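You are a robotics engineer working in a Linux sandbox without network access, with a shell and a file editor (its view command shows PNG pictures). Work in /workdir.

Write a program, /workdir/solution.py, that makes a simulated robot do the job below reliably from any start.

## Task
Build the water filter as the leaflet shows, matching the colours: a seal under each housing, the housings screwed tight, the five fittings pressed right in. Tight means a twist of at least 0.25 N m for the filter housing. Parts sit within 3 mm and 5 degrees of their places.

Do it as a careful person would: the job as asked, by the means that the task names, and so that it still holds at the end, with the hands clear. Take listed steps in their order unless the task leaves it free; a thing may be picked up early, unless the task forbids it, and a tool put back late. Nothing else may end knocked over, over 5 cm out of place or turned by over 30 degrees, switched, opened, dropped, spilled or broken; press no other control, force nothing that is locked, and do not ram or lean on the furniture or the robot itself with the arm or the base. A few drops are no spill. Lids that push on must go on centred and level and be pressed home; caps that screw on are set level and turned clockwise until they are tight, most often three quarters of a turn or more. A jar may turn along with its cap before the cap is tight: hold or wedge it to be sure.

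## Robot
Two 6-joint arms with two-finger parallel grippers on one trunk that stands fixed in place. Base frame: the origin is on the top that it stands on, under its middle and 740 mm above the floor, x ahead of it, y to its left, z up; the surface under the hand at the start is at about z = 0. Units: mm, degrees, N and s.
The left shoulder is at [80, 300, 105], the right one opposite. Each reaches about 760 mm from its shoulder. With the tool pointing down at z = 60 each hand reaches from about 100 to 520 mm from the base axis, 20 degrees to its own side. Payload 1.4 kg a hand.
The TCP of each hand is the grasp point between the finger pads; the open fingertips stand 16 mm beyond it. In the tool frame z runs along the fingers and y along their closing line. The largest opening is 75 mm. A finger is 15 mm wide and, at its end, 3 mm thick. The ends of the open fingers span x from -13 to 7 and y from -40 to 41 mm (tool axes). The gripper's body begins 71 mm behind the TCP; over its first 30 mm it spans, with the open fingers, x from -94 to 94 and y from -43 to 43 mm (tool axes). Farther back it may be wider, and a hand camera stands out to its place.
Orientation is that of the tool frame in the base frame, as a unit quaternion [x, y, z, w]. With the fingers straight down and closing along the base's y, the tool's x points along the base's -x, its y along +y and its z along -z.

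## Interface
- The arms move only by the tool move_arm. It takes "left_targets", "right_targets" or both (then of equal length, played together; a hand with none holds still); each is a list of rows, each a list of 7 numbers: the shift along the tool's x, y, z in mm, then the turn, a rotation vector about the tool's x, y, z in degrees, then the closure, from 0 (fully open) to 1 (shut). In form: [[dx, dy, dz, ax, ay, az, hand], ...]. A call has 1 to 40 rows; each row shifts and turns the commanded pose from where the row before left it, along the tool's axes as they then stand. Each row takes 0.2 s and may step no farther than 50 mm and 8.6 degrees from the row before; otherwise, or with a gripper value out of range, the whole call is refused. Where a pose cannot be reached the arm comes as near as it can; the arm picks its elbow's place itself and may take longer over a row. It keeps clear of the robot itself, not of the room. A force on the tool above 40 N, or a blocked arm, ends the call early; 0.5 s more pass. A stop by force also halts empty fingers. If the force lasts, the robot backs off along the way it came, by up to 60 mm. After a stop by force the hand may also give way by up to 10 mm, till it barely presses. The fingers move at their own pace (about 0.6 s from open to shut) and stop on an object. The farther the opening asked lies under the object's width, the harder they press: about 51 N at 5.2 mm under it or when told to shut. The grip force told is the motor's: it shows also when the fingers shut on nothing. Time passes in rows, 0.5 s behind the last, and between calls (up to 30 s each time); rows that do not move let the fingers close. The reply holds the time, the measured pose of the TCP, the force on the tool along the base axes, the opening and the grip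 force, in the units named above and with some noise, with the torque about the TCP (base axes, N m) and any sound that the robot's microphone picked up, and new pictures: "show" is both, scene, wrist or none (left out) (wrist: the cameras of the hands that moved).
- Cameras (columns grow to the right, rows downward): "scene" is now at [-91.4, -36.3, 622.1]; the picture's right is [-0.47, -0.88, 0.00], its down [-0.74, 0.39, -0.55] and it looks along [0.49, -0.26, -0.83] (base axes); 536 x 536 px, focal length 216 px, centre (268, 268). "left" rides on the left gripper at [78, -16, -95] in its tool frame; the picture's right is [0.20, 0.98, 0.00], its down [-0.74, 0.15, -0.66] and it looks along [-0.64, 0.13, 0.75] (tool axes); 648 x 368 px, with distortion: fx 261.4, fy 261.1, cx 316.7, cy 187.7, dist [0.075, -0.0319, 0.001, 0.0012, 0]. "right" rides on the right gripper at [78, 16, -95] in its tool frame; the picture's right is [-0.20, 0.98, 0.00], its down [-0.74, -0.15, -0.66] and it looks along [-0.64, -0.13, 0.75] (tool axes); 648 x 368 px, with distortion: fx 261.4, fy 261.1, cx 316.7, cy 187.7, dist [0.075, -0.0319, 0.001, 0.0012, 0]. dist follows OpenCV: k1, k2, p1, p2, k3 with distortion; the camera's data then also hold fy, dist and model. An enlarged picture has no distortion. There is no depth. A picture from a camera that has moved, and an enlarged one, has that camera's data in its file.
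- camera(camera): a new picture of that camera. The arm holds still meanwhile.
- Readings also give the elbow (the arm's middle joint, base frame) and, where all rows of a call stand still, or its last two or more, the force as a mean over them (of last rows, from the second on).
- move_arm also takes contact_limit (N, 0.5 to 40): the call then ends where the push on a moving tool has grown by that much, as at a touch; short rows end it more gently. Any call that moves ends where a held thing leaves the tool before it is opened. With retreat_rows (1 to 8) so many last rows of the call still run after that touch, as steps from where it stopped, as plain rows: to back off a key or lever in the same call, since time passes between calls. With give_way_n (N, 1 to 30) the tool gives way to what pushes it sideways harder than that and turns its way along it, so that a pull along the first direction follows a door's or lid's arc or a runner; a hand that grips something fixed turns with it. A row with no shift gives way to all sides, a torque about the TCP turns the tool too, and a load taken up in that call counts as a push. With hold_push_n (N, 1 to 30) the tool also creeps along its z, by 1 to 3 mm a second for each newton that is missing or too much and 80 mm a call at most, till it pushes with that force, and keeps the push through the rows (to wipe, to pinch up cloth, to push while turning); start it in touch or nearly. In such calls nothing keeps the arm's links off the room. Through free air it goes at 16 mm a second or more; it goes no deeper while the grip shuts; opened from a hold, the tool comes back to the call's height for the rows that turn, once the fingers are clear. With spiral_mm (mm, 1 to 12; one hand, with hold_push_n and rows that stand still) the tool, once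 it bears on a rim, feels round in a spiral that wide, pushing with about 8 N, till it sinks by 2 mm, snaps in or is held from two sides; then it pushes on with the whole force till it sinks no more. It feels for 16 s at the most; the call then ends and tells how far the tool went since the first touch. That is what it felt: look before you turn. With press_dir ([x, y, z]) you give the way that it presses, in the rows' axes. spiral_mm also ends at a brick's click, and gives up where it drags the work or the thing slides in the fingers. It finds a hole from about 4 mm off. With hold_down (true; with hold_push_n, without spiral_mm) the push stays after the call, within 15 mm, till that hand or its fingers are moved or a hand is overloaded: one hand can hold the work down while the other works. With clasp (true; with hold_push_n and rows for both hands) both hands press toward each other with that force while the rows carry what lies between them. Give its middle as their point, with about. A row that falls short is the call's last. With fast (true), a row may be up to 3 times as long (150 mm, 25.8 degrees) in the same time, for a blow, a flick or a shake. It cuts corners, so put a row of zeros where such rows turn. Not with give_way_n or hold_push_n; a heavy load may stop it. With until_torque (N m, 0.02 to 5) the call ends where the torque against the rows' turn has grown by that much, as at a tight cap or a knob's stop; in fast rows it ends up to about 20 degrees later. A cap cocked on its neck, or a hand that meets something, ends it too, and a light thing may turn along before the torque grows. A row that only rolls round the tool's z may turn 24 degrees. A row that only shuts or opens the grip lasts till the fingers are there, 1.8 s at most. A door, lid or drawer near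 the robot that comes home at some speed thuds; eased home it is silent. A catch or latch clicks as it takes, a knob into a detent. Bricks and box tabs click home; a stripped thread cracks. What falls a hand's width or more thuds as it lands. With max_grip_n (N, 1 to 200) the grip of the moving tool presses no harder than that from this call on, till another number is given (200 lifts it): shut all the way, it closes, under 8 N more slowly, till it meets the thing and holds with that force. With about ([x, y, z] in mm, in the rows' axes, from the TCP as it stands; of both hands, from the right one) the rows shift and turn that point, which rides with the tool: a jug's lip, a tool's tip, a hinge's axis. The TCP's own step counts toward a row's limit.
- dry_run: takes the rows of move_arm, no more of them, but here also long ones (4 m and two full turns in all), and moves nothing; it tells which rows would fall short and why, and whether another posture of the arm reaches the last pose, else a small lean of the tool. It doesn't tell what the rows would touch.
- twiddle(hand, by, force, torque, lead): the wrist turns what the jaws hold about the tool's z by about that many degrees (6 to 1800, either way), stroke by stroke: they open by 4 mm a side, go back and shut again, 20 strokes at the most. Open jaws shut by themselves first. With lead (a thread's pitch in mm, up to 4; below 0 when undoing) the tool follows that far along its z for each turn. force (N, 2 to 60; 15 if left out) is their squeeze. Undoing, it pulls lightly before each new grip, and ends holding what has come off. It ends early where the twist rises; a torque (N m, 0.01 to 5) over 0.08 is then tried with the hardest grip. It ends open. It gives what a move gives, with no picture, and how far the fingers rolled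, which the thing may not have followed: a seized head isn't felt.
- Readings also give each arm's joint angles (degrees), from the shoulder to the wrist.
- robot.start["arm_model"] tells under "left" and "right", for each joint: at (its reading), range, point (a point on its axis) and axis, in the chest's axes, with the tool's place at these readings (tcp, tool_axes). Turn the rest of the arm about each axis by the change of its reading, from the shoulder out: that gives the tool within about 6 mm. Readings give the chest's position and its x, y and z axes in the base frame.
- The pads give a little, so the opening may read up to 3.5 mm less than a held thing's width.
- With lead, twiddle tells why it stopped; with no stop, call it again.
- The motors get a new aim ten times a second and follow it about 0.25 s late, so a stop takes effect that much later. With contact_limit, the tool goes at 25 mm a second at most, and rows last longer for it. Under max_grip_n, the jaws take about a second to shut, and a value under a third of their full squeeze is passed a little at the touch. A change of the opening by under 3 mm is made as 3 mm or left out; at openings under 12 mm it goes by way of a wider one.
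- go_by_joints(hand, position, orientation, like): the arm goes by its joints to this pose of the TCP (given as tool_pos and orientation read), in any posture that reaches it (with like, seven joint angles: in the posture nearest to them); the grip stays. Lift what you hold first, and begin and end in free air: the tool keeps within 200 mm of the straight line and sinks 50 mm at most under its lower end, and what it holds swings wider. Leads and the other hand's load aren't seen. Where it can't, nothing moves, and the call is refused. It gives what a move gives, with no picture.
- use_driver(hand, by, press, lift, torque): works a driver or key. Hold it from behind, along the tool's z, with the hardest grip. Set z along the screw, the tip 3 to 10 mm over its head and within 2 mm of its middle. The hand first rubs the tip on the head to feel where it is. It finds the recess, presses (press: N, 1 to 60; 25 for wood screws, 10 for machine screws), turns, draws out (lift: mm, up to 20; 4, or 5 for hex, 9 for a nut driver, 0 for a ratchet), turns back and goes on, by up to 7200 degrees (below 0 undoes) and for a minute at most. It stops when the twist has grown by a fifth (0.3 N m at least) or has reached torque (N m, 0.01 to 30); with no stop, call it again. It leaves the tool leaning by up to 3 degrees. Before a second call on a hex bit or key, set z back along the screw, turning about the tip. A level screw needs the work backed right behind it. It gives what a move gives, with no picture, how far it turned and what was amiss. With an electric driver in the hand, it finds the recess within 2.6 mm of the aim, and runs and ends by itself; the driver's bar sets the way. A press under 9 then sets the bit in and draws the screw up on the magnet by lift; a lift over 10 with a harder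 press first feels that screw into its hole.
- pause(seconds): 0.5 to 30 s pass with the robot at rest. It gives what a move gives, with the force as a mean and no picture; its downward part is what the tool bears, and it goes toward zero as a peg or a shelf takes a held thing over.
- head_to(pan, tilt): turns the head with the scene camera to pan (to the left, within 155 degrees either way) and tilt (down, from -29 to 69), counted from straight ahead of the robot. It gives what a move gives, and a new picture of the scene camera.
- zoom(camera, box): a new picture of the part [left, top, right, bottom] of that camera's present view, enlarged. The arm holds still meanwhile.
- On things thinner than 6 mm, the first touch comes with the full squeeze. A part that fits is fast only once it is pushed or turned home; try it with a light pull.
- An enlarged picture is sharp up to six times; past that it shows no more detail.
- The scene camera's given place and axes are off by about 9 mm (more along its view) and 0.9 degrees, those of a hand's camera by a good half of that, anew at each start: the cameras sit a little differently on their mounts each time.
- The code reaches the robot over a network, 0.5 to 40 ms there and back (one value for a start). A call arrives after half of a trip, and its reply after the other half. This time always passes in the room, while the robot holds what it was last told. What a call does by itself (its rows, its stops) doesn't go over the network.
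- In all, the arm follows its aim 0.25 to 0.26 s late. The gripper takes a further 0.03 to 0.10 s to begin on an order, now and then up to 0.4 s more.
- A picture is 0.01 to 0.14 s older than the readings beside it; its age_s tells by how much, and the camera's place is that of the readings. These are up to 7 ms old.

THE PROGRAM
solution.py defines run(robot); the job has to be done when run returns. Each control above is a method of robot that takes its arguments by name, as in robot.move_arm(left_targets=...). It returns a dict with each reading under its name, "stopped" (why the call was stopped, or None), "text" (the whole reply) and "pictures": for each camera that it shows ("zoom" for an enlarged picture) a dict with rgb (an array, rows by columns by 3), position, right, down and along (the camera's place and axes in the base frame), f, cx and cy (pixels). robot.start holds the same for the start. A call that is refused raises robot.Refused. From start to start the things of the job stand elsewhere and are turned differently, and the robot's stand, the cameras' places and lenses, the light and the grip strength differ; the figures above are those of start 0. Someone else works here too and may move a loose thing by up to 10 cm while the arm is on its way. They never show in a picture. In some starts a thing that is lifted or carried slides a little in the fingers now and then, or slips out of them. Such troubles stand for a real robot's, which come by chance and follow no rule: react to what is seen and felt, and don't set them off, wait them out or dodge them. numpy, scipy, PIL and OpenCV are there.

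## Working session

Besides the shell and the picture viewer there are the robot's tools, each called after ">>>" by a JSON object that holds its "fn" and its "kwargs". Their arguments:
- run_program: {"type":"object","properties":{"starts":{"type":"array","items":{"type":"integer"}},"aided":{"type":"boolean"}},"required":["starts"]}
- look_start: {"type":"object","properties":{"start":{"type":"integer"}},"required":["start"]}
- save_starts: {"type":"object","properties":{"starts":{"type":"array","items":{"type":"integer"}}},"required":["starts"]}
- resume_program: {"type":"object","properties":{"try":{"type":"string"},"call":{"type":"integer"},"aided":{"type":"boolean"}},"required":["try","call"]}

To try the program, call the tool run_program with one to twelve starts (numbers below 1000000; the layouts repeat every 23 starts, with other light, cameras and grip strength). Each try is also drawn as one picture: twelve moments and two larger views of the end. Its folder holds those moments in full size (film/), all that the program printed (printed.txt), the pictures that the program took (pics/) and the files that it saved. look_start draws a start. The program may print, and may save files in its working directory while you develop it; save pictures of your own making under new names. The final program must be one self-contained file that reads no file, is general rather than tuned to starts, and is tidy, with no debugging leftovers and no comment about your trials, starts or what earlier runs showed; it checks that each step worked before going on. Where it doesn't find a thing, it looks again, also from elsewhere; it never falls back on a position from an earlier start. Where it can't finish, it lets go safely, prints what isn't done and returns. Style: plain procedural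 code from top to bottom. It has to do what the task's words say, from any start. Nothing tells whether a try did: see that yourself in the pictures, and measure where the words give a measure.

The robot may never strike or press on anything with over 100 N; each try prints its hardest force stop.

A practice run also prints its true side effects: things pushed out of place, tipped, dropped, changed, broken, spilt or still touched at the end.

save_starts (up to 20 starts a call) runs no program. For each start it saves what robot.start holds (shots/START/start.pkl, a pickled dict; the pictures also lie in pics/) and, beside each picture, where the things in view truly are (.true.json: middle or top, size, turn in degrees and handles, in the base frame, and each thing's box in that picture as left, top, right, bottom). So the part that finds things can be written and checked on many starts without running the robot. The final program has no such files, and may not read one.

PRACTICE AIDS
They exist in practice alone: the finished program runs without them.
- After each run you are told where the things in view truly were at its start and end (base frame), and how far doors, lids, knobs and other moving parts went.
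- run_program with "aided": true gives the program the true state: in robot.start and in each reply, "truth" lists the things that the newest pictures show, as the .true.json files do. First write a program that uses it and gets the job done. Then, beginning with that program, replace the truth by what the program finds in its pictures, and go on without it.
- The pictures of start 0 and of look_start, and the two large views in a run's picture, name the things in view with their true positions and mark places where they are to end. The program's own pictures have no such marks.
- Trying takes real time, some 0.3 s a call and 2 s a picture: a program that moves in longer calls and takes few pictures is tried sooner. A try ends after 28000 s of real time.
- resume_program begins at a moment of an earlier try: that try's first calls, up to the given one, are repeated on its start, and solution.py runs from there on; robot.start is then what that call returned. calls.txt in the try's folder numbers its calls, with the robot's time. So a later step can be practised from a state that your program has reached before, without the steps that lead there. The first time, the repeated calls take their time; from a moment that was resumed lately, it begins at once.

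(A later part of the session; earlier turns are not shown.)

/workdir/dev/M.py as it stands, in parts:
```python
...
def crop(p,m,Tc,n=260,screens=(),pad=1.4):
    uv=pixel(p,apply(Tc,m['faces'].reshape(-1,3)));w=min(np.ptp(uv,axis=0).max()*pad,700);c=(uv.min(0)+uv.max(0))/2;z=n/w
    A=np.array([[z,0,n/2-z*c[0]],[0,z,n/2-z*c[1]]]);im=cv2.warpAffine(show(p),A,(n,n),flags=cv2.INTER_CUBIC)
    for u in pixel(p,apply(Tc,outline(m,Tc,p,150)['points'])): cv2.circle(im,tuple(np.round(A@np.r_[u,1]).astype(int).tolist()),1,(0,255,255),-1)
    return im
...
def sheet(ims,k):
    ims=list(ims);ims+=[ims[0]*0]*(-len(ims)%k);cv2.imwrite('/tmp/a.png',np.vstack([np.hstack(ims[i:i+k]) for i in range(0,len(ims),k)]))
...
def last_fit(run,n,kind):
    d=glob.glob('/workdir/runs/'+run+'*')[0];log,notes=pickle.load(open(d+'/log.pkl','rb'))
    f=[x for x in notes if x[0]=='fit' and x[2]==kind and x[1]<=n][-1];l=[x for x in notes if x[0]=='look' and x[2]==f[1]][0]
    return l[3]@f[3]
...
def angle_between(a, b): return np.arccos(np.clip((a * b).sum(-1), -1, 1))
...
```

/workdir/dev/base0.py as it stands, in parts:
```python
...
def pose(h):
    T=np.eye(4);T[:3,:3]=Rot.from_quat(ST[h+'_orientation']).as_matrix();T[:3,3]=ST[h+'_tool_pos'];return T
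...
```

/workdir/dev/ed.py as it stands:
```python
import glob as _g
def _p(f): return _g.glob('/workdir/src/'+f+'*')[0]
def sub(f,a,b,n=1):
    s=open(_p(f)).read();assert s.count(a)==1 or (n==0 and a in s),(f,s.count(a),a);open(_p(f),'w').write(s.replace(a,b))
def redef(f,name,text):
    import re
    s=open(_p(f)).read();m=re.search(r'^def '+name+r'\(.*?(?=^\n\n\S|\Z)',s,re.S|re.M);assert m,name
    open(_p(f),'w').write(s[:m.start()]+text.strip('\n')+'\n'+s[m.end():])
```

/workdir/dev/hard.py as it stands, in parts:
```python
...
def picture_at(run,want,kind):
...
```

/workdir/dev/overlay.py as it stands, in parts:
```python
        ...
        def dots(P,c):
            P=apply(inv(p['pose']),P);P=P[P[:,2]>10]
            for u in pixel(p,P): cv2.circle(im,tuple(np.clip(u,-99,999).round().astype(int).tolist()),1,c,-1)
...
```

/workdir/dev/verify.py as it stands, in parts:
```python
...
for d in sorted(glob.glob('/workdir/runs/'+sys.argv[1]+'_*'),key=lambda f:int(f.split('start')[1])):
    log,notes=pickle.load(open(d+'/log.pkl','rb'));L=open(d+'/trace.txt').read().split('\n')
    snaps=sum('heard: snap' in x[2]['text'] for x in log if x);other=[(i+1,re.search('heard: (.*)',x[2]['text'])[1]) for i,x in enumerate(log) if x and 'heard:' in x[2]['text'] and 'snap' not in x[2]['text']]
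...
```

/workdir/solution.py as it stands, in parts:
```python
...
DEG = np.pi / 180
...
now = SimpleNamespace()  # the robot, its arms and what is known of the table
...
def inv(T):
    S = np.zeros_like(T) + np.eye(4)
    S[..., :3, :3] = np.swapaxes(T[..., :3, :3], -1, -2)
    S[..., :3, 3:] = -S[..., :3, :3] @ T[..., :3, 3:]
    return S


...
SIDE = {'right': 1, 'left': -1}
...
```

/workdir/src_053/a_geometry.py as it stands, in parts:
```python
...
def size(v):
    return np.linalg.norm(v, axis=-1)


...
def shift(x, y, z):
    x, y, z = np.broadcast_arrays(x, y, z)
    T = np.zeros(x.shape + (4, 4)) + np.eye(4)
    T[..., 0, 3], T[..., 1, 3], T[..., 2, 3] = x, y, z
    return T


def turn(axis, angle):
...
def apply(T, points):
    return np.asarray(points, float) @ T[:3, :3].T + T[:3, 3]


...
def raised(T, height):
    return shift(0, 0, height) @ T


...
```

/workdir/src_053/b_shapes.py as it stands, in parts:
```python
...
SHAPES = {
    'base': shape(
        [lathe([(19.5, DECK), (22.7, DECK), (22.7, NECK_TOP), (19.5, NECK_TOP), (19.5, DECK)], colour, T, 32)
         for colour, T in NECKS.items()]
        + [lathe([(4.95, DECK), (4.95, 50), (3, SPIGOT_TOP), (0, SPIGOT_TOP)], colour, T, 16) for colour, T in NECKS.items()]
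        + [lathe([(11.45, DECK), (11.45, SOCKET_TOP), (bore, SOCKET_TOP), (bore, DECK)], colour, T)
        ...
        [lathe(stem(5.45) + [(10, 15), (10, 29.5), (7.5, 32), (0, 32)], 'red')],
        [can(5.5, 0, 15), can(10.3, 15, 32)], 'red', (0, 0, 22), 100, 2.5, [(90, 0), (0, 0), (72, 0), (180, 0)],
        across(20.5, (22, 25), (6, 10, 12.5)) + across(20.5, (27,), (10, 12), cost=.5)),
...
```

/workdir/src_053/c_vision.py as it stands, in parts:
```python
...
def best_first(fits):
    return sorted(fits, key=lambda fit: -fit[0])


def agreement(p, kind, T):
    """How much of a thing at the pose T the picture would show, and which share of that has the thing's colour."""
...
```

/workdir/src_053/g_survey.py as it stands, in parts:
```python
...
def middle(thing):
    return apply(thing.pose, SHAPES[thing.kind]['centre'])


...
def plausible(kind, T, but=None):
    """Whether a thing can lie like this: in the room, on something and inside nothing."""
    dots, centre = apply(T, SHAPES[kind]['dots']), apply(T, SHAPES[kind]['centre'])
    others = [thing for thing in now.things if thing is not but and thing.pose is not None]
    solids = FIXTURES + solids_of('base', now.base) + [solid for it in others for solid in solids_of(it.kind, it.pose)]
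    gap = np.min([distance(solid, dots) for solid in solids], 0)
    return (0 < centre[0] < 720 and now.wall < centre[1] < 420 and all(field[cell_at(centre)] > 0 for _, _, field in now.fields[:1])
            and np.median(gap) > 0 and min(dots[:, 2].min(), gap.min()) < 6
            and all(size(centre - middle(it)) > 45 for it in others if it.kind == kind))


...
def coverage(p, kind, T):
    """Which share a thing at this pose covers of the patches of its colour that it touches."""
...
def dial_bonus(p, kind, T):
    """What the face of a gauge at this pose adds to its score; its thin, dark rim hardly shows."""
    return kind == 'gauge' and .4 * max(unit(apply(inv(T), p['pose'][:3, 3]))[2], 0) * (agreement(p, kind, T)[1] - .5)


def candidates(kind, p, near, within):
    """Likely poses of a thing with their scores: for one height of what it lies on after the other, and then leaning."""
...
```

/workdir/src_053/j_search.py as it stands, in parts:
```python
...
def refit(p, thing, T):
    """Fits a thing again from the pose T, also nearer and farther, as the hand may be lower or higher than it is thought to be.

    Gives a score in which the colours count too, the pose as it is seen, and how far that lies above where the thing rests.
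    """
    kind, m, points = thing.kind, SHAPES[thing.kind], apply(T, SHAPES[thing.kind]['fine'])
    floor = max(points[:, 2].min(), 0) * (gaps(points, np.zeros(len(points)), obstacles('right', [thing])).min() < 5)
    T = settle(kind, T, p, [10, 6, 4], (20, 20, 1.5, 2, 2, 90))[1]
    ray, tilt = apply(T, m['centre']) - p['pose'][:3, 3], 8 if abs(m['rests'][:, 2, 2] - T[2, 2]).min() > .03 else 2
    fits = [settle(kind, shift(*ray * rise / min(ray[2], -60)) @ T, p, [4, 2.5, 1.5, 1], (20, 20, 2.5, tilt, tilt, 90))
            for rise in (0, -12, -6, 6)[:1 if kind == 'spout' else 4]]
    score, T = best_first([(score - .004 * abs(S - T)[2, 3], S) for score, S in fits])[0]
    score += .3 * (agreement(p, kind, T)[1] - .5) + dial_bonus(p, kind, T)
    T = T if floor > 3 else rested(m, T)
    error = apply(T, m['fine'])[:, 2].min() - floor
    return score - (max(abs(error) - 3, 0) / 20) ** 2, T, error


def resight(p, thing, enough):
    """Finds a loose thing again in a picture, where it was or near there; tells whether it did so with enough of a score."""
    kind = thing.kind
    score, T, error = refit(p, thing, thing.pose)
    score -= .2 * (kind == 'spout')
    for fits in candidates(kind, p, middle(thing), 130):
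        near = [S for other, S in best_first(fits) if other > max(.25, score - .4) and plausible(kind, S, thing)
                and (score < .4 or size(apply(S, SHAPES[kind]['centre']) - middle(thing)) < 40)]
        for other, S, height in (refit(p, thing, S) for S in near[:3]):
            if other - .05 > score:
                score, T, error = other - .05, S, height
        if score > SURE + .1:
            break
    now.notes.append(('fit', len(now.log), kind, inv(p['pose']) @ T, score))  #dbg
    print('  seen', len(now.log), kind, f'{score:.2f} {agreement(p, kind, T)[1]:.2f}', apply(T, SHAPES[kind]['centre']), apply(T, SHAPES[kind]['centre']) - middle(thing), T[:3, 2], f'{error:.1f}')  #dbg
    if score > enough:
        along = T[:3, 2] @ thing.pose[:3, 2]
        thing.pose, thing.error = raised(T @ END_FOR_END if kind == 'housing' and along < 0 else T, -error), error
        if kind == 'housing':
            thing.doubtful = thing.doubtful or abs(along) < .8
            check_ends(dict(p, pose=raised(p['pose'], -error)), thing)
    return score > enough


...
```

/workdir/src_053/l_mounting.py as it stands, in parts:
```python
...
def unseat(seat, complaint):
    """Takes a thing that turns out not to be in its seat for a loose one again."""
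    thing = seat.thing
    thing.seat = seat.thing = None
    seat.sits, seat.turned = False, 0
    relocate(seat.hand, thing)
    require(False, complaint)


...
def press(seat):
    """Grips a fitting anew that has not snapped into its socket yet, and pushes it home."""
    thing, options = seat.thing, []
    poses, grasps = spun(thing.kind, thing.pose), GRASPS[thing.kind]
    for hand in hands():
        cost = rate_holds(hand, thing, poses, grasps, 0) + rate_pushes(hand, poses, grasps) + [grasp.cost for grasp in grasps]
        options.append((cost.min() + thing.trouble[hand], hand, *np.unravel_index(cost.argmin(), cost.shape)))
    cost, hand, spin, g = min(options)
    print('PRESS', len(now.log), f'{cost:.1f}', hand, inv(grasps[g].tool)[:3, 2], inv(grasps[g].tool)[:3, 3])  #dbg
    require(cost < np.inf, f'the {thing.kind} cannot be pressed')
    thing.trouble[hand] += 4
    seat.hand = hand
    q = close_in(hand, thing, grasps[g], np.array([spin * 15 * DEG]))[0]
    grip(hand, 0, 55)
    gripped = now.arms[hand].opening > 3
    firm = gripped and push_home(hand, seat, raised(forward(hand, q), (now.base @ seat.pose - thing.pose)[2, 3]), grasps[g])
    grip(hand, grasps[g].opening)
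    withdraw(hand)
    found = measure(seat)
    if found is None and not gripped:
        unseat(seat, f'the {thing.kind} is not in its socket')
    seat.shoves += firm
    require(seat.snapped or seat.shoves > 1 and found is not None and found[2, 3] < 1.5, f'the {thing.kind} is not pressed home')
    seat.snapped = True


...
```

View /tmp/a.png

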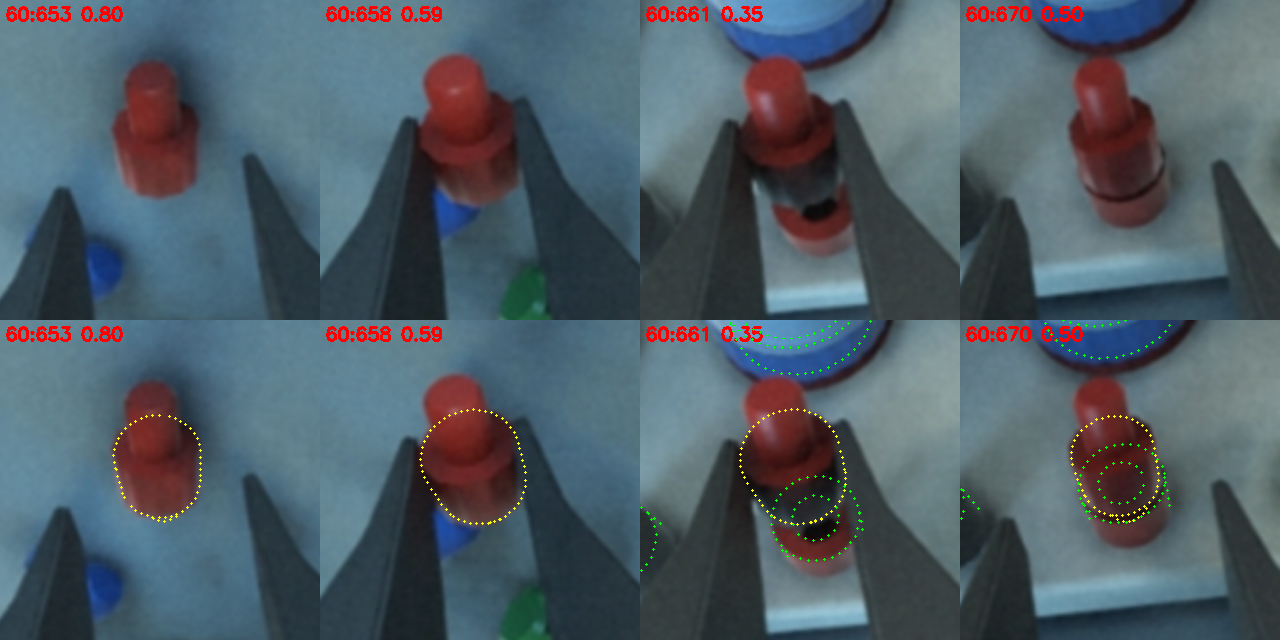

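```bash
cd /workdir && cat dev/reseen.py; cat > dev/cov.py <<'E'
exec(open('/workdir/dev/hard.py').read())
p=picture_at('053_start60',653,'bung')
T=last_fit('053_start60',653,'bung')
th=SimpleNamespace(kind='bung',pose=T,seat=None,doubtful=False,relays=0,trouble=dict.fromkeys(SIDE,0));now.things.append(th)
print('was',refit(p,th,T)[0],coverage(p,'bung',T))
ims=[]
for fits in candidates('bung',p,middle(th),130):
    print('--')
    for s,S in best_first(fits)[:6]:
        r=refit(p,th,S);print('%.2f'%s,plausible('bung',S,th),S[:3,2],apply(S,SHAPES['bung']['centre']),'refit %.2f'%r[0],r[2].round(1),'cov %.2f'%coverage(p,'bung',r[1]))
        ims.append(crop(p,SHAPES['bung'],inv(p['pose'])@r[1],200,pad=2))
sheet(ims,6)
E
python dev/cov.py
```

```text
# re-runs the candidates for a kind on recorded pictures: reseen.py RUN:kind:n,n ...
exec(open('/workdir/dev/M.py').read());cv2.setNumThreads(1)
ims=[]
for a in sys.argv[1:]:
    run,kind,ns=a.split(':');ns=[int(n) for n in ns.split(',')]
    d=glob.glob(f'/workdir/runs/{run}*')[0];log,notes=pickle.load(open(d+'/log.pkl','rb'))
    looks=[n for n in notes if n[0]=='look'];files=sorted(glob.glob(d+'/pics/*_right.png')+glob.glob(d+'/pics/*_left.png'),key=lambda f:int(f.split('/')[-1].split('_')[0]))[-len(looks):]
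    for want in ns:
        n,fn=min(zip(looks,files),key=lambda x:abs(x[0][2]-want));at_clean(run,n[2])
        p=picture(dict(n[8],rgb=cv2.imread(fn)[...,::-1].copy()));p['pose']=n[3];faces=apply(inv(n[4]),hand_faces(n[5]));p['screens'].append(screen(p,faces))
        for uv in pixel(p, faces[faces[..., 2].min(1) > 5]): cv2.fillConvexPoly(p['known'], np.round(uv).astype(np.int32), 1)
        p['known'] &= p['label'] == COLOURS.index('black')
        now.things=[t for t in now.things if t.pose is not None and (t.kind!=kind or t.seat)]
        for t in now.things: account_for(p,t.kind,t.pose)
        account_for(p,'base',now.base);now.hints=[(kind,n[3][:3,3]*[1,1,0],110)];t0=time.time();txt='';allf=[]
        for fits in candidates(kind,p,n[3][:3,3],420):
            fits=[f for f in best_first(fits) if plausible(kind,f[1])];allf+=fits
            txt+=' | '+' '.join('%.2f'%s+str(apply(T,SHAPES[kind]['centre']).round().astype(int))+'%.2f'%T[2,2] for s,T in fits[:2])
        print(run[-2:],n[2],'%.1fs'%(time.time()-t0),txt.replace('  ',' '))
        if allf:
            s,T=best_first(allf)[0];im=crop(p,SHAPES[kind],inv(p['pose'])@T,240,pad=2);cv2.putText(im,f'{run[-2:]}:{n[2]} {s:.2f}',(5,20),0,.6,(0,0,255),2);ims.append(im)
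if ims: sheet(ims,min(len(ims),7))
was 0.8060945276884561 0.8519553072625698
--
0.60 True [-0.64  0.76 -0.01] [ 147.94 -217.63   10.12] refit 0.70 1.7 cov 0.84
0.52 True [ 0.69 -0.66  0.31] [ 139.2  -206.54    9.98] refit 0.72 -6.2 cov 1.00
0.52 True [-0.43  0.85  0.31] [ 146.07 -216.09   10.12] refit 0.79 2.1 cov 0.85
0.32 True [ 0.92 -0.25  0.31] [ 138.37 -208.89    9.91] refit 0.63 0.6 cov 1.00
0.32 True [ 0.  0. -1.] [ 141.71 -212.35   16.04] refit 0.26 -11.9 cov 0.82
0.28 True [0.06 0.95 0.31] [ 141.03 -216.86    9.93] refit 0.53 -5.8 cov 0.79
--
0.31 False [-0.34  0.88  0.32] [ 134.02 -185.5    35.16] refit -0.11 18.3 cov 0.96
0.29 False [0.34 0.89 0.3 ] [ 128.39 -193.43   34.02] refit -0.75 23.4 cov 0.90
0.27 False [-0.62  0.7   0.35] [ 133.09 -187.5    34.65] refit -0.56 22.2 cov 1.00
0.26 False [ 0.5  -0.86  0.01] [ 133.61 -190.15   31.43] refit 0.83 2.2 cov 1.00
0.25 False [ 0.83 -0.43  0.37] [ 136.45 -188.04   32.16] refit 0.17 12.4 cov 0.96
0.23 False [ 0.97  0.23 -0.04] [ 126.76 -192.61   31.47] refit -0.05 15.0 cov 0.85
--
--
```

View /tmp/a.png

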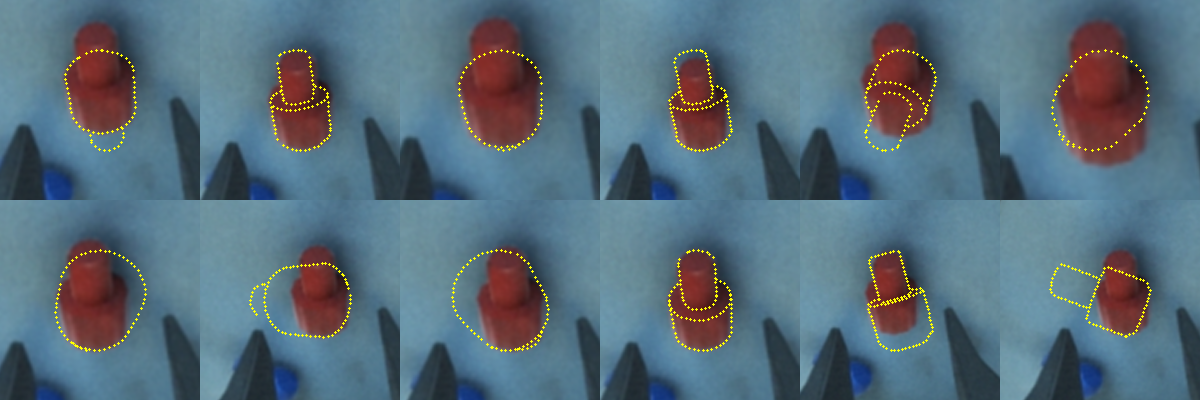

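```bash
cd /workdir && cat > /tmp/e1.py <<'E'
exec(open('/workdir/dev/ed.py').read())
sub('j', """    score += .3 * (agreement(p, kind, T)[1] - .5) + dial_bonus(p, kind, T)
""", """    score += .3 * (agreement(p, kind, T)[1] - .5) + dial_bonus(p, kind, T)
    score -= np.clip(1.5 * (.97 - coverage(p, kind, T)), 0, .2) if kind == 'bung' else 0
""")
sub('j', """def resight(p, thing, enough):""", """def either_way(thing):
    \"\"\"The ways in which a thing can rest where it is, pointing as it does or the opposite way.\"\"\"
    m, yaw = SHAPES[thing.kind], np.arctan2(thing.pose[1, 2], thing.pose[0, 2])
    poses = [turn(2, yaw + more) @ rest for more in (0, np.pi) for rest in m['rests']]
    return [shift(*(apply(thing.pose, m['anchor']) - apply(T, m['anchor'])) * [1, 1, 0]) @ T for T in poses]


def resight(p, thing, enough):""")
sub('j', """                and (score < .4 or size(apply(S, SHAPES[kind]['centre']) - middle(thing)) < 40)]
        for other, S, height in (refit(p, thing, S) for S in near[:3]):""", """                and (score < .4 or size(apply(S, SHAPES[kind]['centre']) - middle(thing)) < 40)]
        for other, S, height in (refit(p, thing, S) for S in near[:3] + (either_way(thing) if kind == 'bung' else [])):""")
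E
python /tmp/e1.py && cat > dev/cov.py <<'E'
exec(open('/workdir/dev/hard.py').read())
ims=[]
for d in sorted(glob.glob('/workdir/runs/0[45]*_start*')):
    run=d.split('/')[-1]
    if run[:3] not in sys.argv[1:]: continue
    try: lines=[l.split() for l in open(d+'/trace.txt') if l.startswith('  seen') and ' bung ' in l]
    except Exception: continue
    for l in lines[:3]:
        n=int(l[1])
        try: p=picture_at(run,n,'bung');T=last_fit(run,n,'bung')
        except Exception as e: print(run,'x',e);continue
        th=SimpleNamespace(kind='bung',pose=T,seat=None,doubtful=False,relays=0,trouble=dict.fromkeys(SIDE,0));now.things.append(th)
        c0=coverage(p,'bung',T);t0=time.time()
        import io,contextlib
        with contextlib.redirect_stdout(io.StringIO()): ok=resight(p,th,.42)
        f=now.notes[-1];S=p['pose']@f[3]
        ch=angle_between(S[:3,2],T[:3,2])/DEG
        print(run,n,l[3],'cov %.2f'%c0,'-> %.2f cov %.2f'%(f[4],coverage(p,'bung',S)),'turn %.0f'%ch,T[2,2].round(2),S[2,2].round(2),'%.1fs'%(time.time()-t0))
        if ch>12 or c0<.95:
            for U in (T,S):
                im=crop(p,SHAPES['bung'],inv(p['pose'])@U,160,pad=2.2);cv2.putText(im,f'{run[1:3]}/{run[-2:]}:{n}',(3,14),0,.45,(0,0,255),1);ims.append(im)
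sheet(ims,8)
E
python dev/cov.py 045 048 050 051 052 053
```

```text
045_start35 620 0.79 cov 1.00 -> 0.85 cov 1.00 turn 1 -0.0 -0.0 0.7s
045_start35 632 0.85 cov 1.00 -> 0.90 cov 1.00 turn 1 -0.01 -0.0 0.6s
045_start35 639 0.63 cov 1.00 -> 0.52 cov 0.99 turn 3 -0.01 -0.0 2.0s
045_start36 637 0.71 cov 1.00 -> 0.87 cov 1.00 turn 1 0.0 0.0 0.6s
045_start36 659 0.99 cov 1.00 -> 1.00 cov 1.00 turn 1 0.01 0.0 0.6s
045_start36 670 0.93 cov 1.00 -> 0.93 cov 1.00 turn 0 -0.0 -0.0 0.6s
045_start38 647 1.02 cov 1.00 -> 1.04 cov 1.00 turn 0 0.0 0.0 0.6s
045_start38 650 0.96 cov 0.99 -> 1.00 cov 1.00 turn 1 0.0 0.0 0.7s
045_start39 637 0.98 cov 1.00 -> 0.98 cov 1.00 turn 1 0.01 0.0 0.6s
045_start39 648 0.92 cov 1.00 -> 1.00 cov 1.00 turn 1 0.0 0.0 0.5s
045_start39 652 0.61 cov 1.00 -> 0.78 cov 1.00 turn 3 -0.01 0.0 0.7s
045_start40 699 0.80 cov 1.00 -> 0.94 cov 1.00 turn 1 0.0 0.0 0.6s
045_start40 710 0.76 cov 1.00 -> 0.96 cov 1.00 turn 0 0.0 0.0 0.6s
045_start40 715 0.85 cov 1.00 -> 0.99 cov 1.00 turn 2 0.0 0.0 0.6s
045_start41 602 0.91 cov 1.00 -> 0.90 cov 1.00 turn 1 -0.01 -0.0 0.7s
045_start41 615 0.63 cov 1.00 -> 0.73 cov 1.00 turn 0 -0.0 0.0 0.7s
045_start41 620 0.83 cov 1.00 -> 0.96 cov 1.00 turn 7 -0.01 0.0 0.6s
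045_start42 585 0.65 cov 1.00 -> 0.80 cov 1.00 turn 3 -0.04 -0.0 0.7s
045_start42 597 0.90 cov 1.00 -> 0.94 cov 1.00 turn 1 -0.02 -0.0 0.6s
045_start42 604 0.98 cov 1.00 -> 1.03 cov 1.00 turn 0 -0.0 0.0 0.7s
045_start43 623 -0.13 cov 0.00 -> -0.33 cov 0.00 turn 8 0.0 0.0 1.3s
045_start43 625 0.53 cov 1.00 -> 0.75 cov 1.00 turn 6 0.31 0.31 0.6s
045_start43 629 0.21 cov 1.00 -> 0.34 cov 1.00 turn 4 0.31 0.31 2.3s
045_start44 586 1.00 cov 1.00 -> 1.03 cov 1.00 turn 0 0.01 0.0 0.6s
045_start45 581 0.97 cov 1.00 -> 1.04 cov 1.00 turn 1 0.01 0.0 0.6s
045_start46 570 0.88 cov 1.00 -> 0.88 cov 1.00 turn 2 -0.03 -0.0 0.7s
045_start46 583 0.46 cov 0.99 -> 0.75 cov 1.00 turn 18 0.31 0.0 0.7s
045_start46 585 0.75 cov 1.00 -> 0.90 cov 1.00 turn 18 0.31 0.0 0.6s
048_start47 650 0.92 cov 1.00 -> 0.93 cov 1.00 turn 2 0.04 0.0 0.6s
048_start47 663 0.85 cov 1.00 -> 0.89 cov 1.00 turn 2 0.04 0.0 0.6s
048_start47 668 1.09 cov 1.00 -> 1.10 cov 1.00 turn 1 0.12 0.14 0.5s
048_start48 669 0.93 cov 1.00 -> 0.93 cov 1.00 turn 1 -0.01 -0.0 0.7s
048_start48 681 0.96 cov 1.00 -> 0.97 cov 1.00 turn 1 -0.02 -0.0 0.6s
048_start48 688 1.00 cov 1.00 -> 1.00 cov 1.00 turn 0 -0.01 -0.0 0.6s
048_start49 599 0.84 cov 1.00 -> 1.00 cov 1.00 turn 1 0.02 0.0 0.6s
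048_start49 604 0.94 cov 1.00 -> 0.93 cov 1.00 turn 1 0.02 0.0 0.5s
048_start49 616 1.04 cov 1.00 -> 1.04 cov 1.00 turn 0 0.01 0.0 0.4s
048_start51 681 0.99 cov 1.00 -> 0.99 cov 1.00 turn 0 -0.0 -0.0 0.6s
048_start51 692 1.02 cov 1.00 -> 1.00 cov 1.00 turn 0 0.01 0.0 0.5s
048_start51 696 0.65 cov 1.00 -> 0.55 cov 1.00 turn 2 0.02 -0.0 2.1s
048_start52 649 0.17 cov 1.00 -> 0.16 cov 1.00 turn 0 0.0 0.0 1.9s
048_start52 651 0.62 cov 0.96 -> 0.65 cov 1.00 turn 51 0.76 0.0 0.6s
048_start52 654 0.11 cov 0.90 -> 0.18 cov 1.00 turn 51 0.76 0.0 1.4s
048_start53 611 0.94 cov 1.00 -> 1.01 cov 1.00 turn 1 0.02 0.0 0.6s
048_start53 614 0.99 cov 1.00 -> 0.96 cov 1.00 turn 2 0.04 0.0 0.5s
048_start53 624 1.01 cov 1.00 -> 1.02 cov 1.00 turn 1 0.02 0.0 0.6s
048_start54 680 1.00 cov 1.00 -> 1.02 cov 1.00 turn 1 0.02 0.0 0.6s
048_start54 695 1.02 cov 1.00 -> 0.99 cov 1.00 turn 2 0.04 0.0 0.6s
048_start54 700 1.07 cov 1.00 -> 1.08 cov 1.00 turn 4 0.07 0.0 0.6s
048_start55 683 1.01 cov 1.00 -> 1.04 cov 1.00 turn 2 0.03 0.0 0.6s
048_start55 694 0.98 cov 0.99 -> 0.85 cov 0.99 turn 0 1.0 1.0 0.6s
048_start55 699 0.98 cov 1.00 -> 1.00 cov 1.00 turn 2 1.0 0.99 0.5s
048_start56 600 1.02 cov 1.00 -> 1.04 cov 1.00 turn 1 0.0 0.0 0.6s
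048_start56 613 1.10 cov 1.00 -> 1.09 cov 1.00 turn 1 1.0 1.0 0.6s
048_start56 619 1.05 cov 1.00 -> 1.07 cov 1.00 turn 2 1.0 1.0 0.6s
048_start57 626 0.89 cov 1.00 -> 0.90 cov 1.00 turn 2 0.03 0.0 0.6s
048_start57 638 0.88 cov 1.00 -> 0.88 cov 1.00 turn 1 0.02 0.0 0.6s
048_start57 643 1.07 cov 1.00 -> 1.08 cov 1.00 turn 4 0.06 0.0 0.6s
048_start58 717 0.73 cov 1.00 -> 0.76 cov 1.00 turn 1 -0.01 -0.0 0.7s
048_start58 722 0.81 cov 1.00 -> 0.81 cov 1.00 turn 1 -0.02 -0.0 0.7s
048_start58 737 0.83 cov 1.00 -> 0.83 cov 1.00 turn 2 -0.03 -0.0 0.7s
053_start59 686 0.47 cov 1.00 -> 0.47 cov 1.00 turn 0 -0.67 -0.67 2.7s
053_start59 688 -0.06 cov 0.00 -> -0.27 cov 0.00 turn 0 0.31 0.31 1.3s
053_start59 700 0.92 cov 1.00 -> 0.92 cov 1.00 turn 0 0.0 0.0 0.6s
053_start60 653 0.80 cov 0.85 -> 0.83 cov 1.00 turn 161 0.31 -0.0 0.7s
053_start60 803 0.85 cov 0.95 -> 0.86 cov 0.94 turn 0 1.0 1.0 0.3s
053_start60 807 0.80 cov 1.00 -> 0.84 cov 1.00 turn 0 0.05 0.06 0.3s
053_start61 582 0.94 cov 1.00 -> 0.92 cov 1.00 turn 9 0.0 -0.0 0.6s
053_start62 683 0.95 cov 1.00 -> 0.95 cov 1.00 turn 0 0.0 0.0 0.6s
053_start62 689 1.05 cov 1.00 -> 1.04 cov 1.00 turn 0 0.0 0.0 0.6s
053_start63 616 0.82 cov 1.00 -> 0.82 cov 1.00 turn 0 -0.0 -0.0 0.6s
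053_start63 629 0.78 cov 1.00 -> 0.82 cov 1.00 turn 1 -0.0 -0.0 0.7s
053_start63 634 0.90 cov 1.00 -> 0.91 cov 1.00 turn 0 0.0 -0.0 0.7s
053_start64 684 0.90 cov 1.00 -> 0.91 cov 1.00 turn 0 -0.0 -0.0 0.6s
053_start64 687 0.90 cov 1.00 -> 0.89 cov 1.00 turn 0 -0.0 -0.0 0.6s
053_start64 699 0.84 cov 1.00 -> 0.87 cov 1.00 turn 1 -0.0 -0.0 0.6s
053_start65 908 0.81 cov 1.00 -> 0.78 cov 1.00 turn 0 -0.0 -0.0 0.6s
053_start65 919 0.75 cov 1.00 -> 0.76 cov 1.00 turn 0 -0.0 -0.0 0.6s
053_start65 926 1.08 cov 1.00 -> 1.08 cov 1.00 turn 0 0.0 0.0 0.5s
053_start66 586 0.92 cov 1.00 -> 0.91 cov 1.00 turn 0 0.0 0.0 0.5s
053_start66 589 1.06 cov 1.00 -> 1.05 cov 1.00 turn 1 0.12 0.13 0.5s
053_start66 601 1.08 cov 1.00 -> 1.08 cov 1.00 turn 2 0.1 0.14 0.6s
053_start67 590 0.93 cov 1.00 -> 0.99 cov 1.00 turn 0 0.0 0.0 0.7s
053_start67 595 0.94 cov 1.00 -> 0.95 cov 1.00 turn 0 0.0 0.0 0.6s
053_start67 608 0.96 cov 1.00 -> 0.98 cov 1.00 turn 0 0.0 0.0 0.6s
053_start68 653 1.05 cov 1.00 -> 1.05 cov 1.00 turn 0 0.0 0.0 0.6s
053_start69 614 0.82 cov 1.00 -> 0.84 cov 1.00 turn 1 -0.0 -0.0 0.6s
053_start69 626 0.91 cov 1.00 -> 0.91 cov 1.00 turn 0 -0.0 -0.0 0.7s
053_start69 635 1.08 cov 1.00 -> 1.09 cov 1.00 turn 0 -0.0 -0.0 0.6s
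053_start71 629 0.90 cov 1.00 -> 0.91 cov 1.00 turn 0 -0.0 -0.0 0.6s
053_start71 641 0.81 cov 1.00 -> 0.79 cov 1.00 turn 0 0.0 -0.0 0.6s
053_start71 646 0.99 cov 1.00 -> 0.99 cov 1.00 turn 0 0.0 0.0 0.6s
```

View /tmp/a.png

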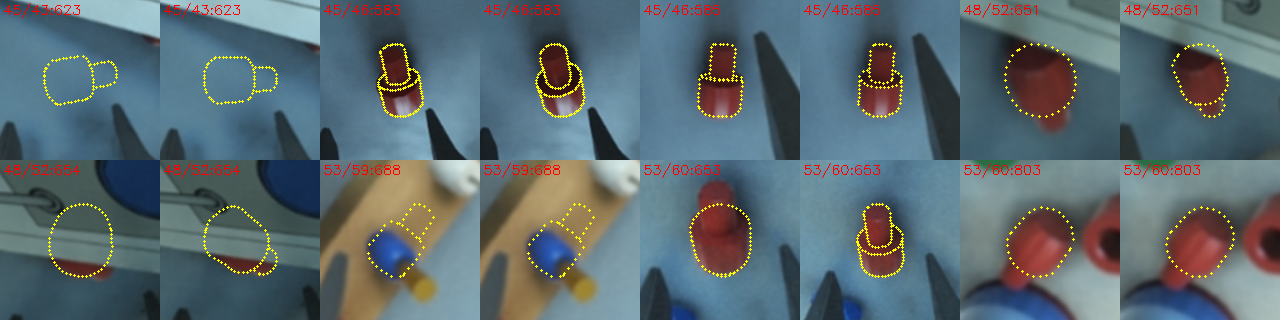

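```bash
cd /workdir && cat > /tmp/e1.py <<'E'
exec(open('/workdir/dev/ed.py').read())
sub('b', "[(90, 0), (0, 0), (72, 0), (180, 0)]", "[(90, 0), (0, 0), (180, 0)]")
sub('j', """    poses = [turn(2, yaw + more) @ rest for more in (0, np.pi) for rest in m['rests']]
""", """    floor = max(apply(thing.pose, m['corners'])[:, 2].min(), 0)
    poses = [turn(2, yaw + more) @ raised(rest, floor) for more in (0, np.pi) for rest in m['rests']]
""")
sub('l', """    if found is None and not gripped:
""", """    if found is None and not seat.snapped and (seat.shoves or not gripped):
""")
sub('l', "    seat.sits, seat.turned = False, 0\n", "    seat.sits, seat.turned, seat.shoves = False, 0, 0\n")
sub('g', """            and np.median(gap) > 0 and""", """            and (gap < -2).mean() < (.05 if kind == 'board' else .5) and np.median(gap) > 0 and""")
E
python /tmp/e1.py; cat dev/resurvey.py; python dev/resurvey.py 053_start65; SRC=src_053 python dev/resurvey.py 053_start65
```

```text
# runs the survey again on a try's recorded scene pictures: resurvey.py RUN ...
exec(open('/workdir/dev/M.py').read());cv2.setNumThreads(1)
picture=_picture if "SRC" not in __import__("os").environ else lambda r,c=0:_picture(r)
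for run in sys.argv[1:]:
    d=glob.glob('/workdir/runs/'+run+'*')[0];at(run,prepared_n(run));old=(now.wall,len(now.things))
    fs=sorted(glob.glob(d+'/pics/0??_scene.png')+glob.glob(d+'/pics/0??_zoom.png'))[2:]
    def order(name,**a):
        if name=='head_to': return
        f=fs.pop(0);r=json.load(open(f[:-3]+'json'));r['rgb']=cv2.imread(f)[...,::-1].copy();return dict(pictures=dict(scene=r,zoom=r))
    resync=lambda h:None;drive=lambda *a:None
    for a in now.arms.values(): a.q=PARK
    vars(now).update(things=[],hints=[],fields=[],seats=[],tints={},wall=-900)
    import io,contextlib
    with contextlib.redirect_stdout(io.StringIO()): survey()
    print(run,old,'->',now.wall,missing(),now.tints,[int((f==0).sum()) for _,_,f in now.fields],flush=True)
053_start65 (np.float64(-468.0), 16) -> -460.0 [] {'scene': [array([-0.29,  0.08,  4.8 ], dtype=float32), array([-0.3 ,  0.09,  4.79], dtype=float32)]} [14847, 2942, 1908, 1110]Traceback (most recent call last):
  File "/workdir/dev/resurvey.py", line 14, in <module>
    with contextlib.redirect_stdout(io.StringIO()): survey()
                                                    ~~~~~~^^
  File "/workdir/src_053/g_survey.py", line 229, in survey
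    scene = mosaic()
  File "/workdir/src_053/g_survey.py", line 208, in mosaic
    whole, side = picture(raw, 'scene'), len(raw['rgb'])
                  ~~~~~~~^^^^^^^^^^^^^^
  File "/workdir/dev/resurvey.py", line 3, in <lambda>
    picture=_picture if "SRC" not in __import__("os").environ else lambda r,c=0:_picture(r)
                                                                                ~~~~~~~~^^^
TypeError: picture() missing 1 required positional argument: 'camera'
```

```bash
cd /workdir && sed -i 's/^picture=_picture if.*/picture=_picture/' dev/resurvey.py && sed -i "s/^    print(run,old.*/    print(run,old,'->',now.wall,missing(),[(t.kind,middle(t).round().tolist()) for t in things_of('rack','board','seal')],flush=True)/" dev/resurvey.py && (SRC=src_053 python dev/resurvey.py 053_start65 & python dev/resurvey.py 053_start65; wait); grep -m12 found runs/053_start65/trace.txt
```

```text
053_start65 (np.float64(-468.0), 16) -> -460.0 [] [('rack', [359.0, -340.0, 11.0]), ('board', [426.0, -106.0, 2.0]), ('seal', [425.0, -193.0, 18.0]), ('seal', [426.0, -106.0, 19.0]), ('seal', [427.0, -18.0, 18.0])]
053_start65 (np.float64(-468.0), 16) -> -460.0 ['seal'] [('rack', [359.0, -340.0, 11.0]), ('board', [369.0, -367.0, 2.0]), ('seal', [439.0, -197.0, 3.0])]
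  found 14 rack 0.89 [ 358.5 -340.1   11. ] [-0.  0.  1.]
  found 14 board 0.76 [ 368.6 -367.     2.4] [0. 0. 1.]
  found 14 seal 0.60 [ 438.7 -196.6    2.5] [-0.  0.  1.]
  found 14 yellow 0.74 [186.2   7.9  47.2] [-0. -0.  1.]
  found 14 orange 0.71 [311.4 144.2  47.3] [-0. -0.  1.]
  found 14 housing 0.82 [111.4  90.   28. ] [ 1.  -0.2 -0. ]
  found 14 housing 0.78 [388.3  77.1  52.7] [-0.  0.  1.]
  found 14 housing 0.67 [508.3 170.1  28.3] [-1.   0.2 -0. ]
  found 14 black 0.74 [397.6 148.1  47.3] [-0. -0.  1.]
  found 14 knob 0.73 [ 501.2 -184.8   15.1] [ 1.  -0.1 -0. ]
  found 14 bung 0.83 [ 515.2 -379.2   10. ] [ 1.  -0.1 -0. ]
  found 14 elbow 0.83 [ 199.3 -318.1    9. ] [-1.   0.2  0. ]
```

```bash
cd /workdir && cat > /tmp/e1.py <<'E'
exec(open('/workdir/dev/ed.py').read())
sub('g', """            and (gap < -2).mean() < (.05 if kind == 'board' else .5) and np.median(gap) > 0 and min(dots[:, 2].min(), gap.min()) < 6
""", """            and np.median(gap) > 0 and min(dots[:, 2].min(), gap.min()) < 6 and (kind != 'board' or (gap < -2).mean() < .05)
""")
E
python /tmp/e1.py; grep -v '^  turn' runs/053_start59/trace.txt | grep -B9 -A4 'Setback\|^STOP' | cut -c1-190 | head -120
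```

```text
STROKE 270 6.8 right [-0.  0. -1.] [ 0.  0. 97.] [-250. -480.]
  measured 361 0.50 base 0.52 [  -0.5    0.2    3.9    0.4   -0.4 -142. ] True
== 361 done housing cpu 60 t 778
PLAN 362 housing 7.2 right [121.  156.6  28.3] relay  [ 0.9  0.  -0.3] [-84.6   0.   30.8] [  0   0 -58]
  travel 364 9.8 [-0.8  4.8  1.3]
  seen 365 housing 0.56 0.70 [121.2 158.1  33.9] [0.1 1.5 5.6] [-0.8 -0.6 -0. ] 5.6
  travel 366 7.6 [-1.7 -5.5 -2.1]
  seen 367 housing 0.82 0.94 [119.  157.   34.9] [-2.   0.4  6.6] [-0.8 -0.6 -0. ] 6.5
  travel 368 8.8 [ 0.  -4.5 -1. ]
STOP 372 7, 0.0, 70.2, 65.3, 111.7, 52.6]
right_elbow: [60.1, -115.2, 311.1]
right hand out of reach, approached as far as the arm can: row 9 (row 9: the arm would meet the robot's body; short by 5.0 mm and 0.0 degrees)
right joints allow a turn about the too [0.2 0.1 1.5] [ 88.8  39.2 -18.2  63.6 -20.4  51.3] [-1.3  0.5  1.7 -1.8  1.3 -1.3]
Setback: the right arm could not reach a place
   at 373 ['advance', 'drive', 'send']
  at 373 [ -1.   -0.1 -11.1] [ 0.6 -0.3 -0.8]
Something is in the way to the housing
  grip 373 74.9 56 [ -1.   -0.1 -11.1] [ 0.6 -0.3 -0.8]
Setback: the fingers missed the housing
   at 375 ['complete', 'mount', 'bring', 'fetch', 'pick']
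PLAN 376 housing 8.4 left [499.  192.9  28.3] relay  [-1.  0.  0.] [50.  0. -0.] [  0   0 -53]
  seen 380 housing 0.91 1.00 [499.2 192.6  24. ] [ 0.3 -0.2 -4.3] [ 0.9  0.4 -0. ] -4.3
  at 385 [-1.8 -1.5 -1.8] [-1.5 -0.4  0.6]
--
  held 437 0.65 [ 0.1  0.1 -0.2] 0.3 54.8
  off 437 base 0.84 [ 1.2  0.4 -0.2] [-2.8 -3.2 19.4] [ 0.6 -0.7] [-2.2  2.6 -3. ]
  held 441 0.70 [-0.1 -0.2 -0.1] 0.4 54.8
  off 441 base 0.86 [ 1.6 -0.7 -2.1] [ 0.5 -0.8 15.2] [ 0.5 -0.9] [0.8 0.3 7.5]
  MISS 442 next [-1.  1.  0.] [0.  1.9 0. ]
  held 444 0.65 [-0.1  0.4 -0.3] 1.2 54.8
  off 444 base 0.86 [ 0.8  0.5 -0.6] [ 0.3 -4.3 19.6] [-1.5  0.8] [ 0.3 -0.7 -3. ]
  held 450 0.76 [-0.5  0.  -0.7] 0.4 54.5
  off 450 base 0.82 [ 1.7 -0.9 -0.8] [-0.1  0.   9.9] [0.1 0.2] [ 1.  -0.8  4.6]
STOP 452  [-2.6  0.7 -1. ] [  8.  -21.   55.   52.1  48.5  95.2] [-0.1 -0.7  0.1  1.1  0.3  0.1]
Setback: the right arm was stopped in row 1 (right hand): the force on the tool passed its limit at 40 N (the readings are from after the stop)
   at 452 ['complete', 'mount', 'bring', 'let_go', 'grip', 'send']
  measured 455 0.57 base 0.72 [ 0.1 -0.8  8.8 -0.3  0.  91.7] True
== 455 mounted housing cpu 96 t 990
STROKE 455 6.7 right [-0.  0. -1.] [ 0.  0. 97.] [-100. -340.]
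--
== 725 held bung cpu 137 t 1550
  held 727 0.76 [ 0.1  0.  -0.1] 0.2 19.5
  off 727 base 0.88 [ 0.  -2.9  0.2] [ 0.7  0.9 28.2] [-0.3  0.5] [1.2 0.5 0.9]
  held 729 0.80 [-0.   0.  -0.1] 0.1 19.5
  off 729 base 0.88 [-0.1 -2.7  0.4] [-0.4 -2.3 22.9] [-0.   0.6] [0.5 0.2 2.2]
  held 735 0.70 [ 0.   0.3 -0.2] 0.1 19.5
  off 735 base 0.84 [-0.4 -1.9 -2.9] [-0.8 -0.9 10.3] [0.8 1.3] [ 0.4  2.9 13. ]
  measured 739 0.85 base 0.87 [   0.     0.1   11.2   -0.    -0.  -114.8] True
  seen 740 bung 1.00 1.00 [217.3 -49.3  60.2] [-0.2 -1.8  0.2] [-0. -0.  1.] 0.2
Setback: the bung does not sit right
   at 740 ['complete', 'mount', 'unseat']
PLAN 742 bung 1.5 right [217.3 -49.3  60. ]   [-0.  0. -1.] [ 0.   0.  37.5] [  0   0 -28]
  seen 746 bung 0.71 0.99 [211.7 -53.4  69.4] [-5.6 -4.1  9.4] [ 0. -0.  1.] 9.4
  at 748 [ 0.3 -0.5  0.7] [-0.1  0.4  1.9]
  grip 749 0.0 20.5 [ 2.4 -3.9  0.8] [-0.1 -1.   1.7]
Setback: the fingers missed the bung
   at 751 ['complete', 'mount', 'bring', 'fetch', 'pick']
PLAN 752 bung 1.9 left [211.7 -53.4  60. ]   [ 0.2  0.  -1. ] [-4.3  0.  37.1] [  0   0 -28]
  seen 756 bung 0.67 0.94 [214.4 -56.1  67.9] [ 2.7 -2.7  7.8] [-0.  0.  1.] 7.8
  at 759 [ 0.1 -1.5 -0.3] [ 1.1 -0.1  1.6]
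  grip 760 0.0 20.5 [ 0.2 -0.5 -0. ] [0.6 1.2 1.9]
Setback: the fingers missed the bung
   at 762 ['complete', 'mount', 'bring', 'fetch', 'pick']
PLAN 764 bung 3.5 right [214.4 -56.1  60.1]   [-0.  0. -1.] [ 0.   0.  37.5] [  0   0 -28]
  seen 767 bung 0.82 1.00 [217.6 -45.3  51.8] [ 3.2 10.8 -8.3] [-0.  0.  1.] -8.3
  at 769 [-0.6  1.2 -0.1] [-0.1 -0.3  0.8]
```

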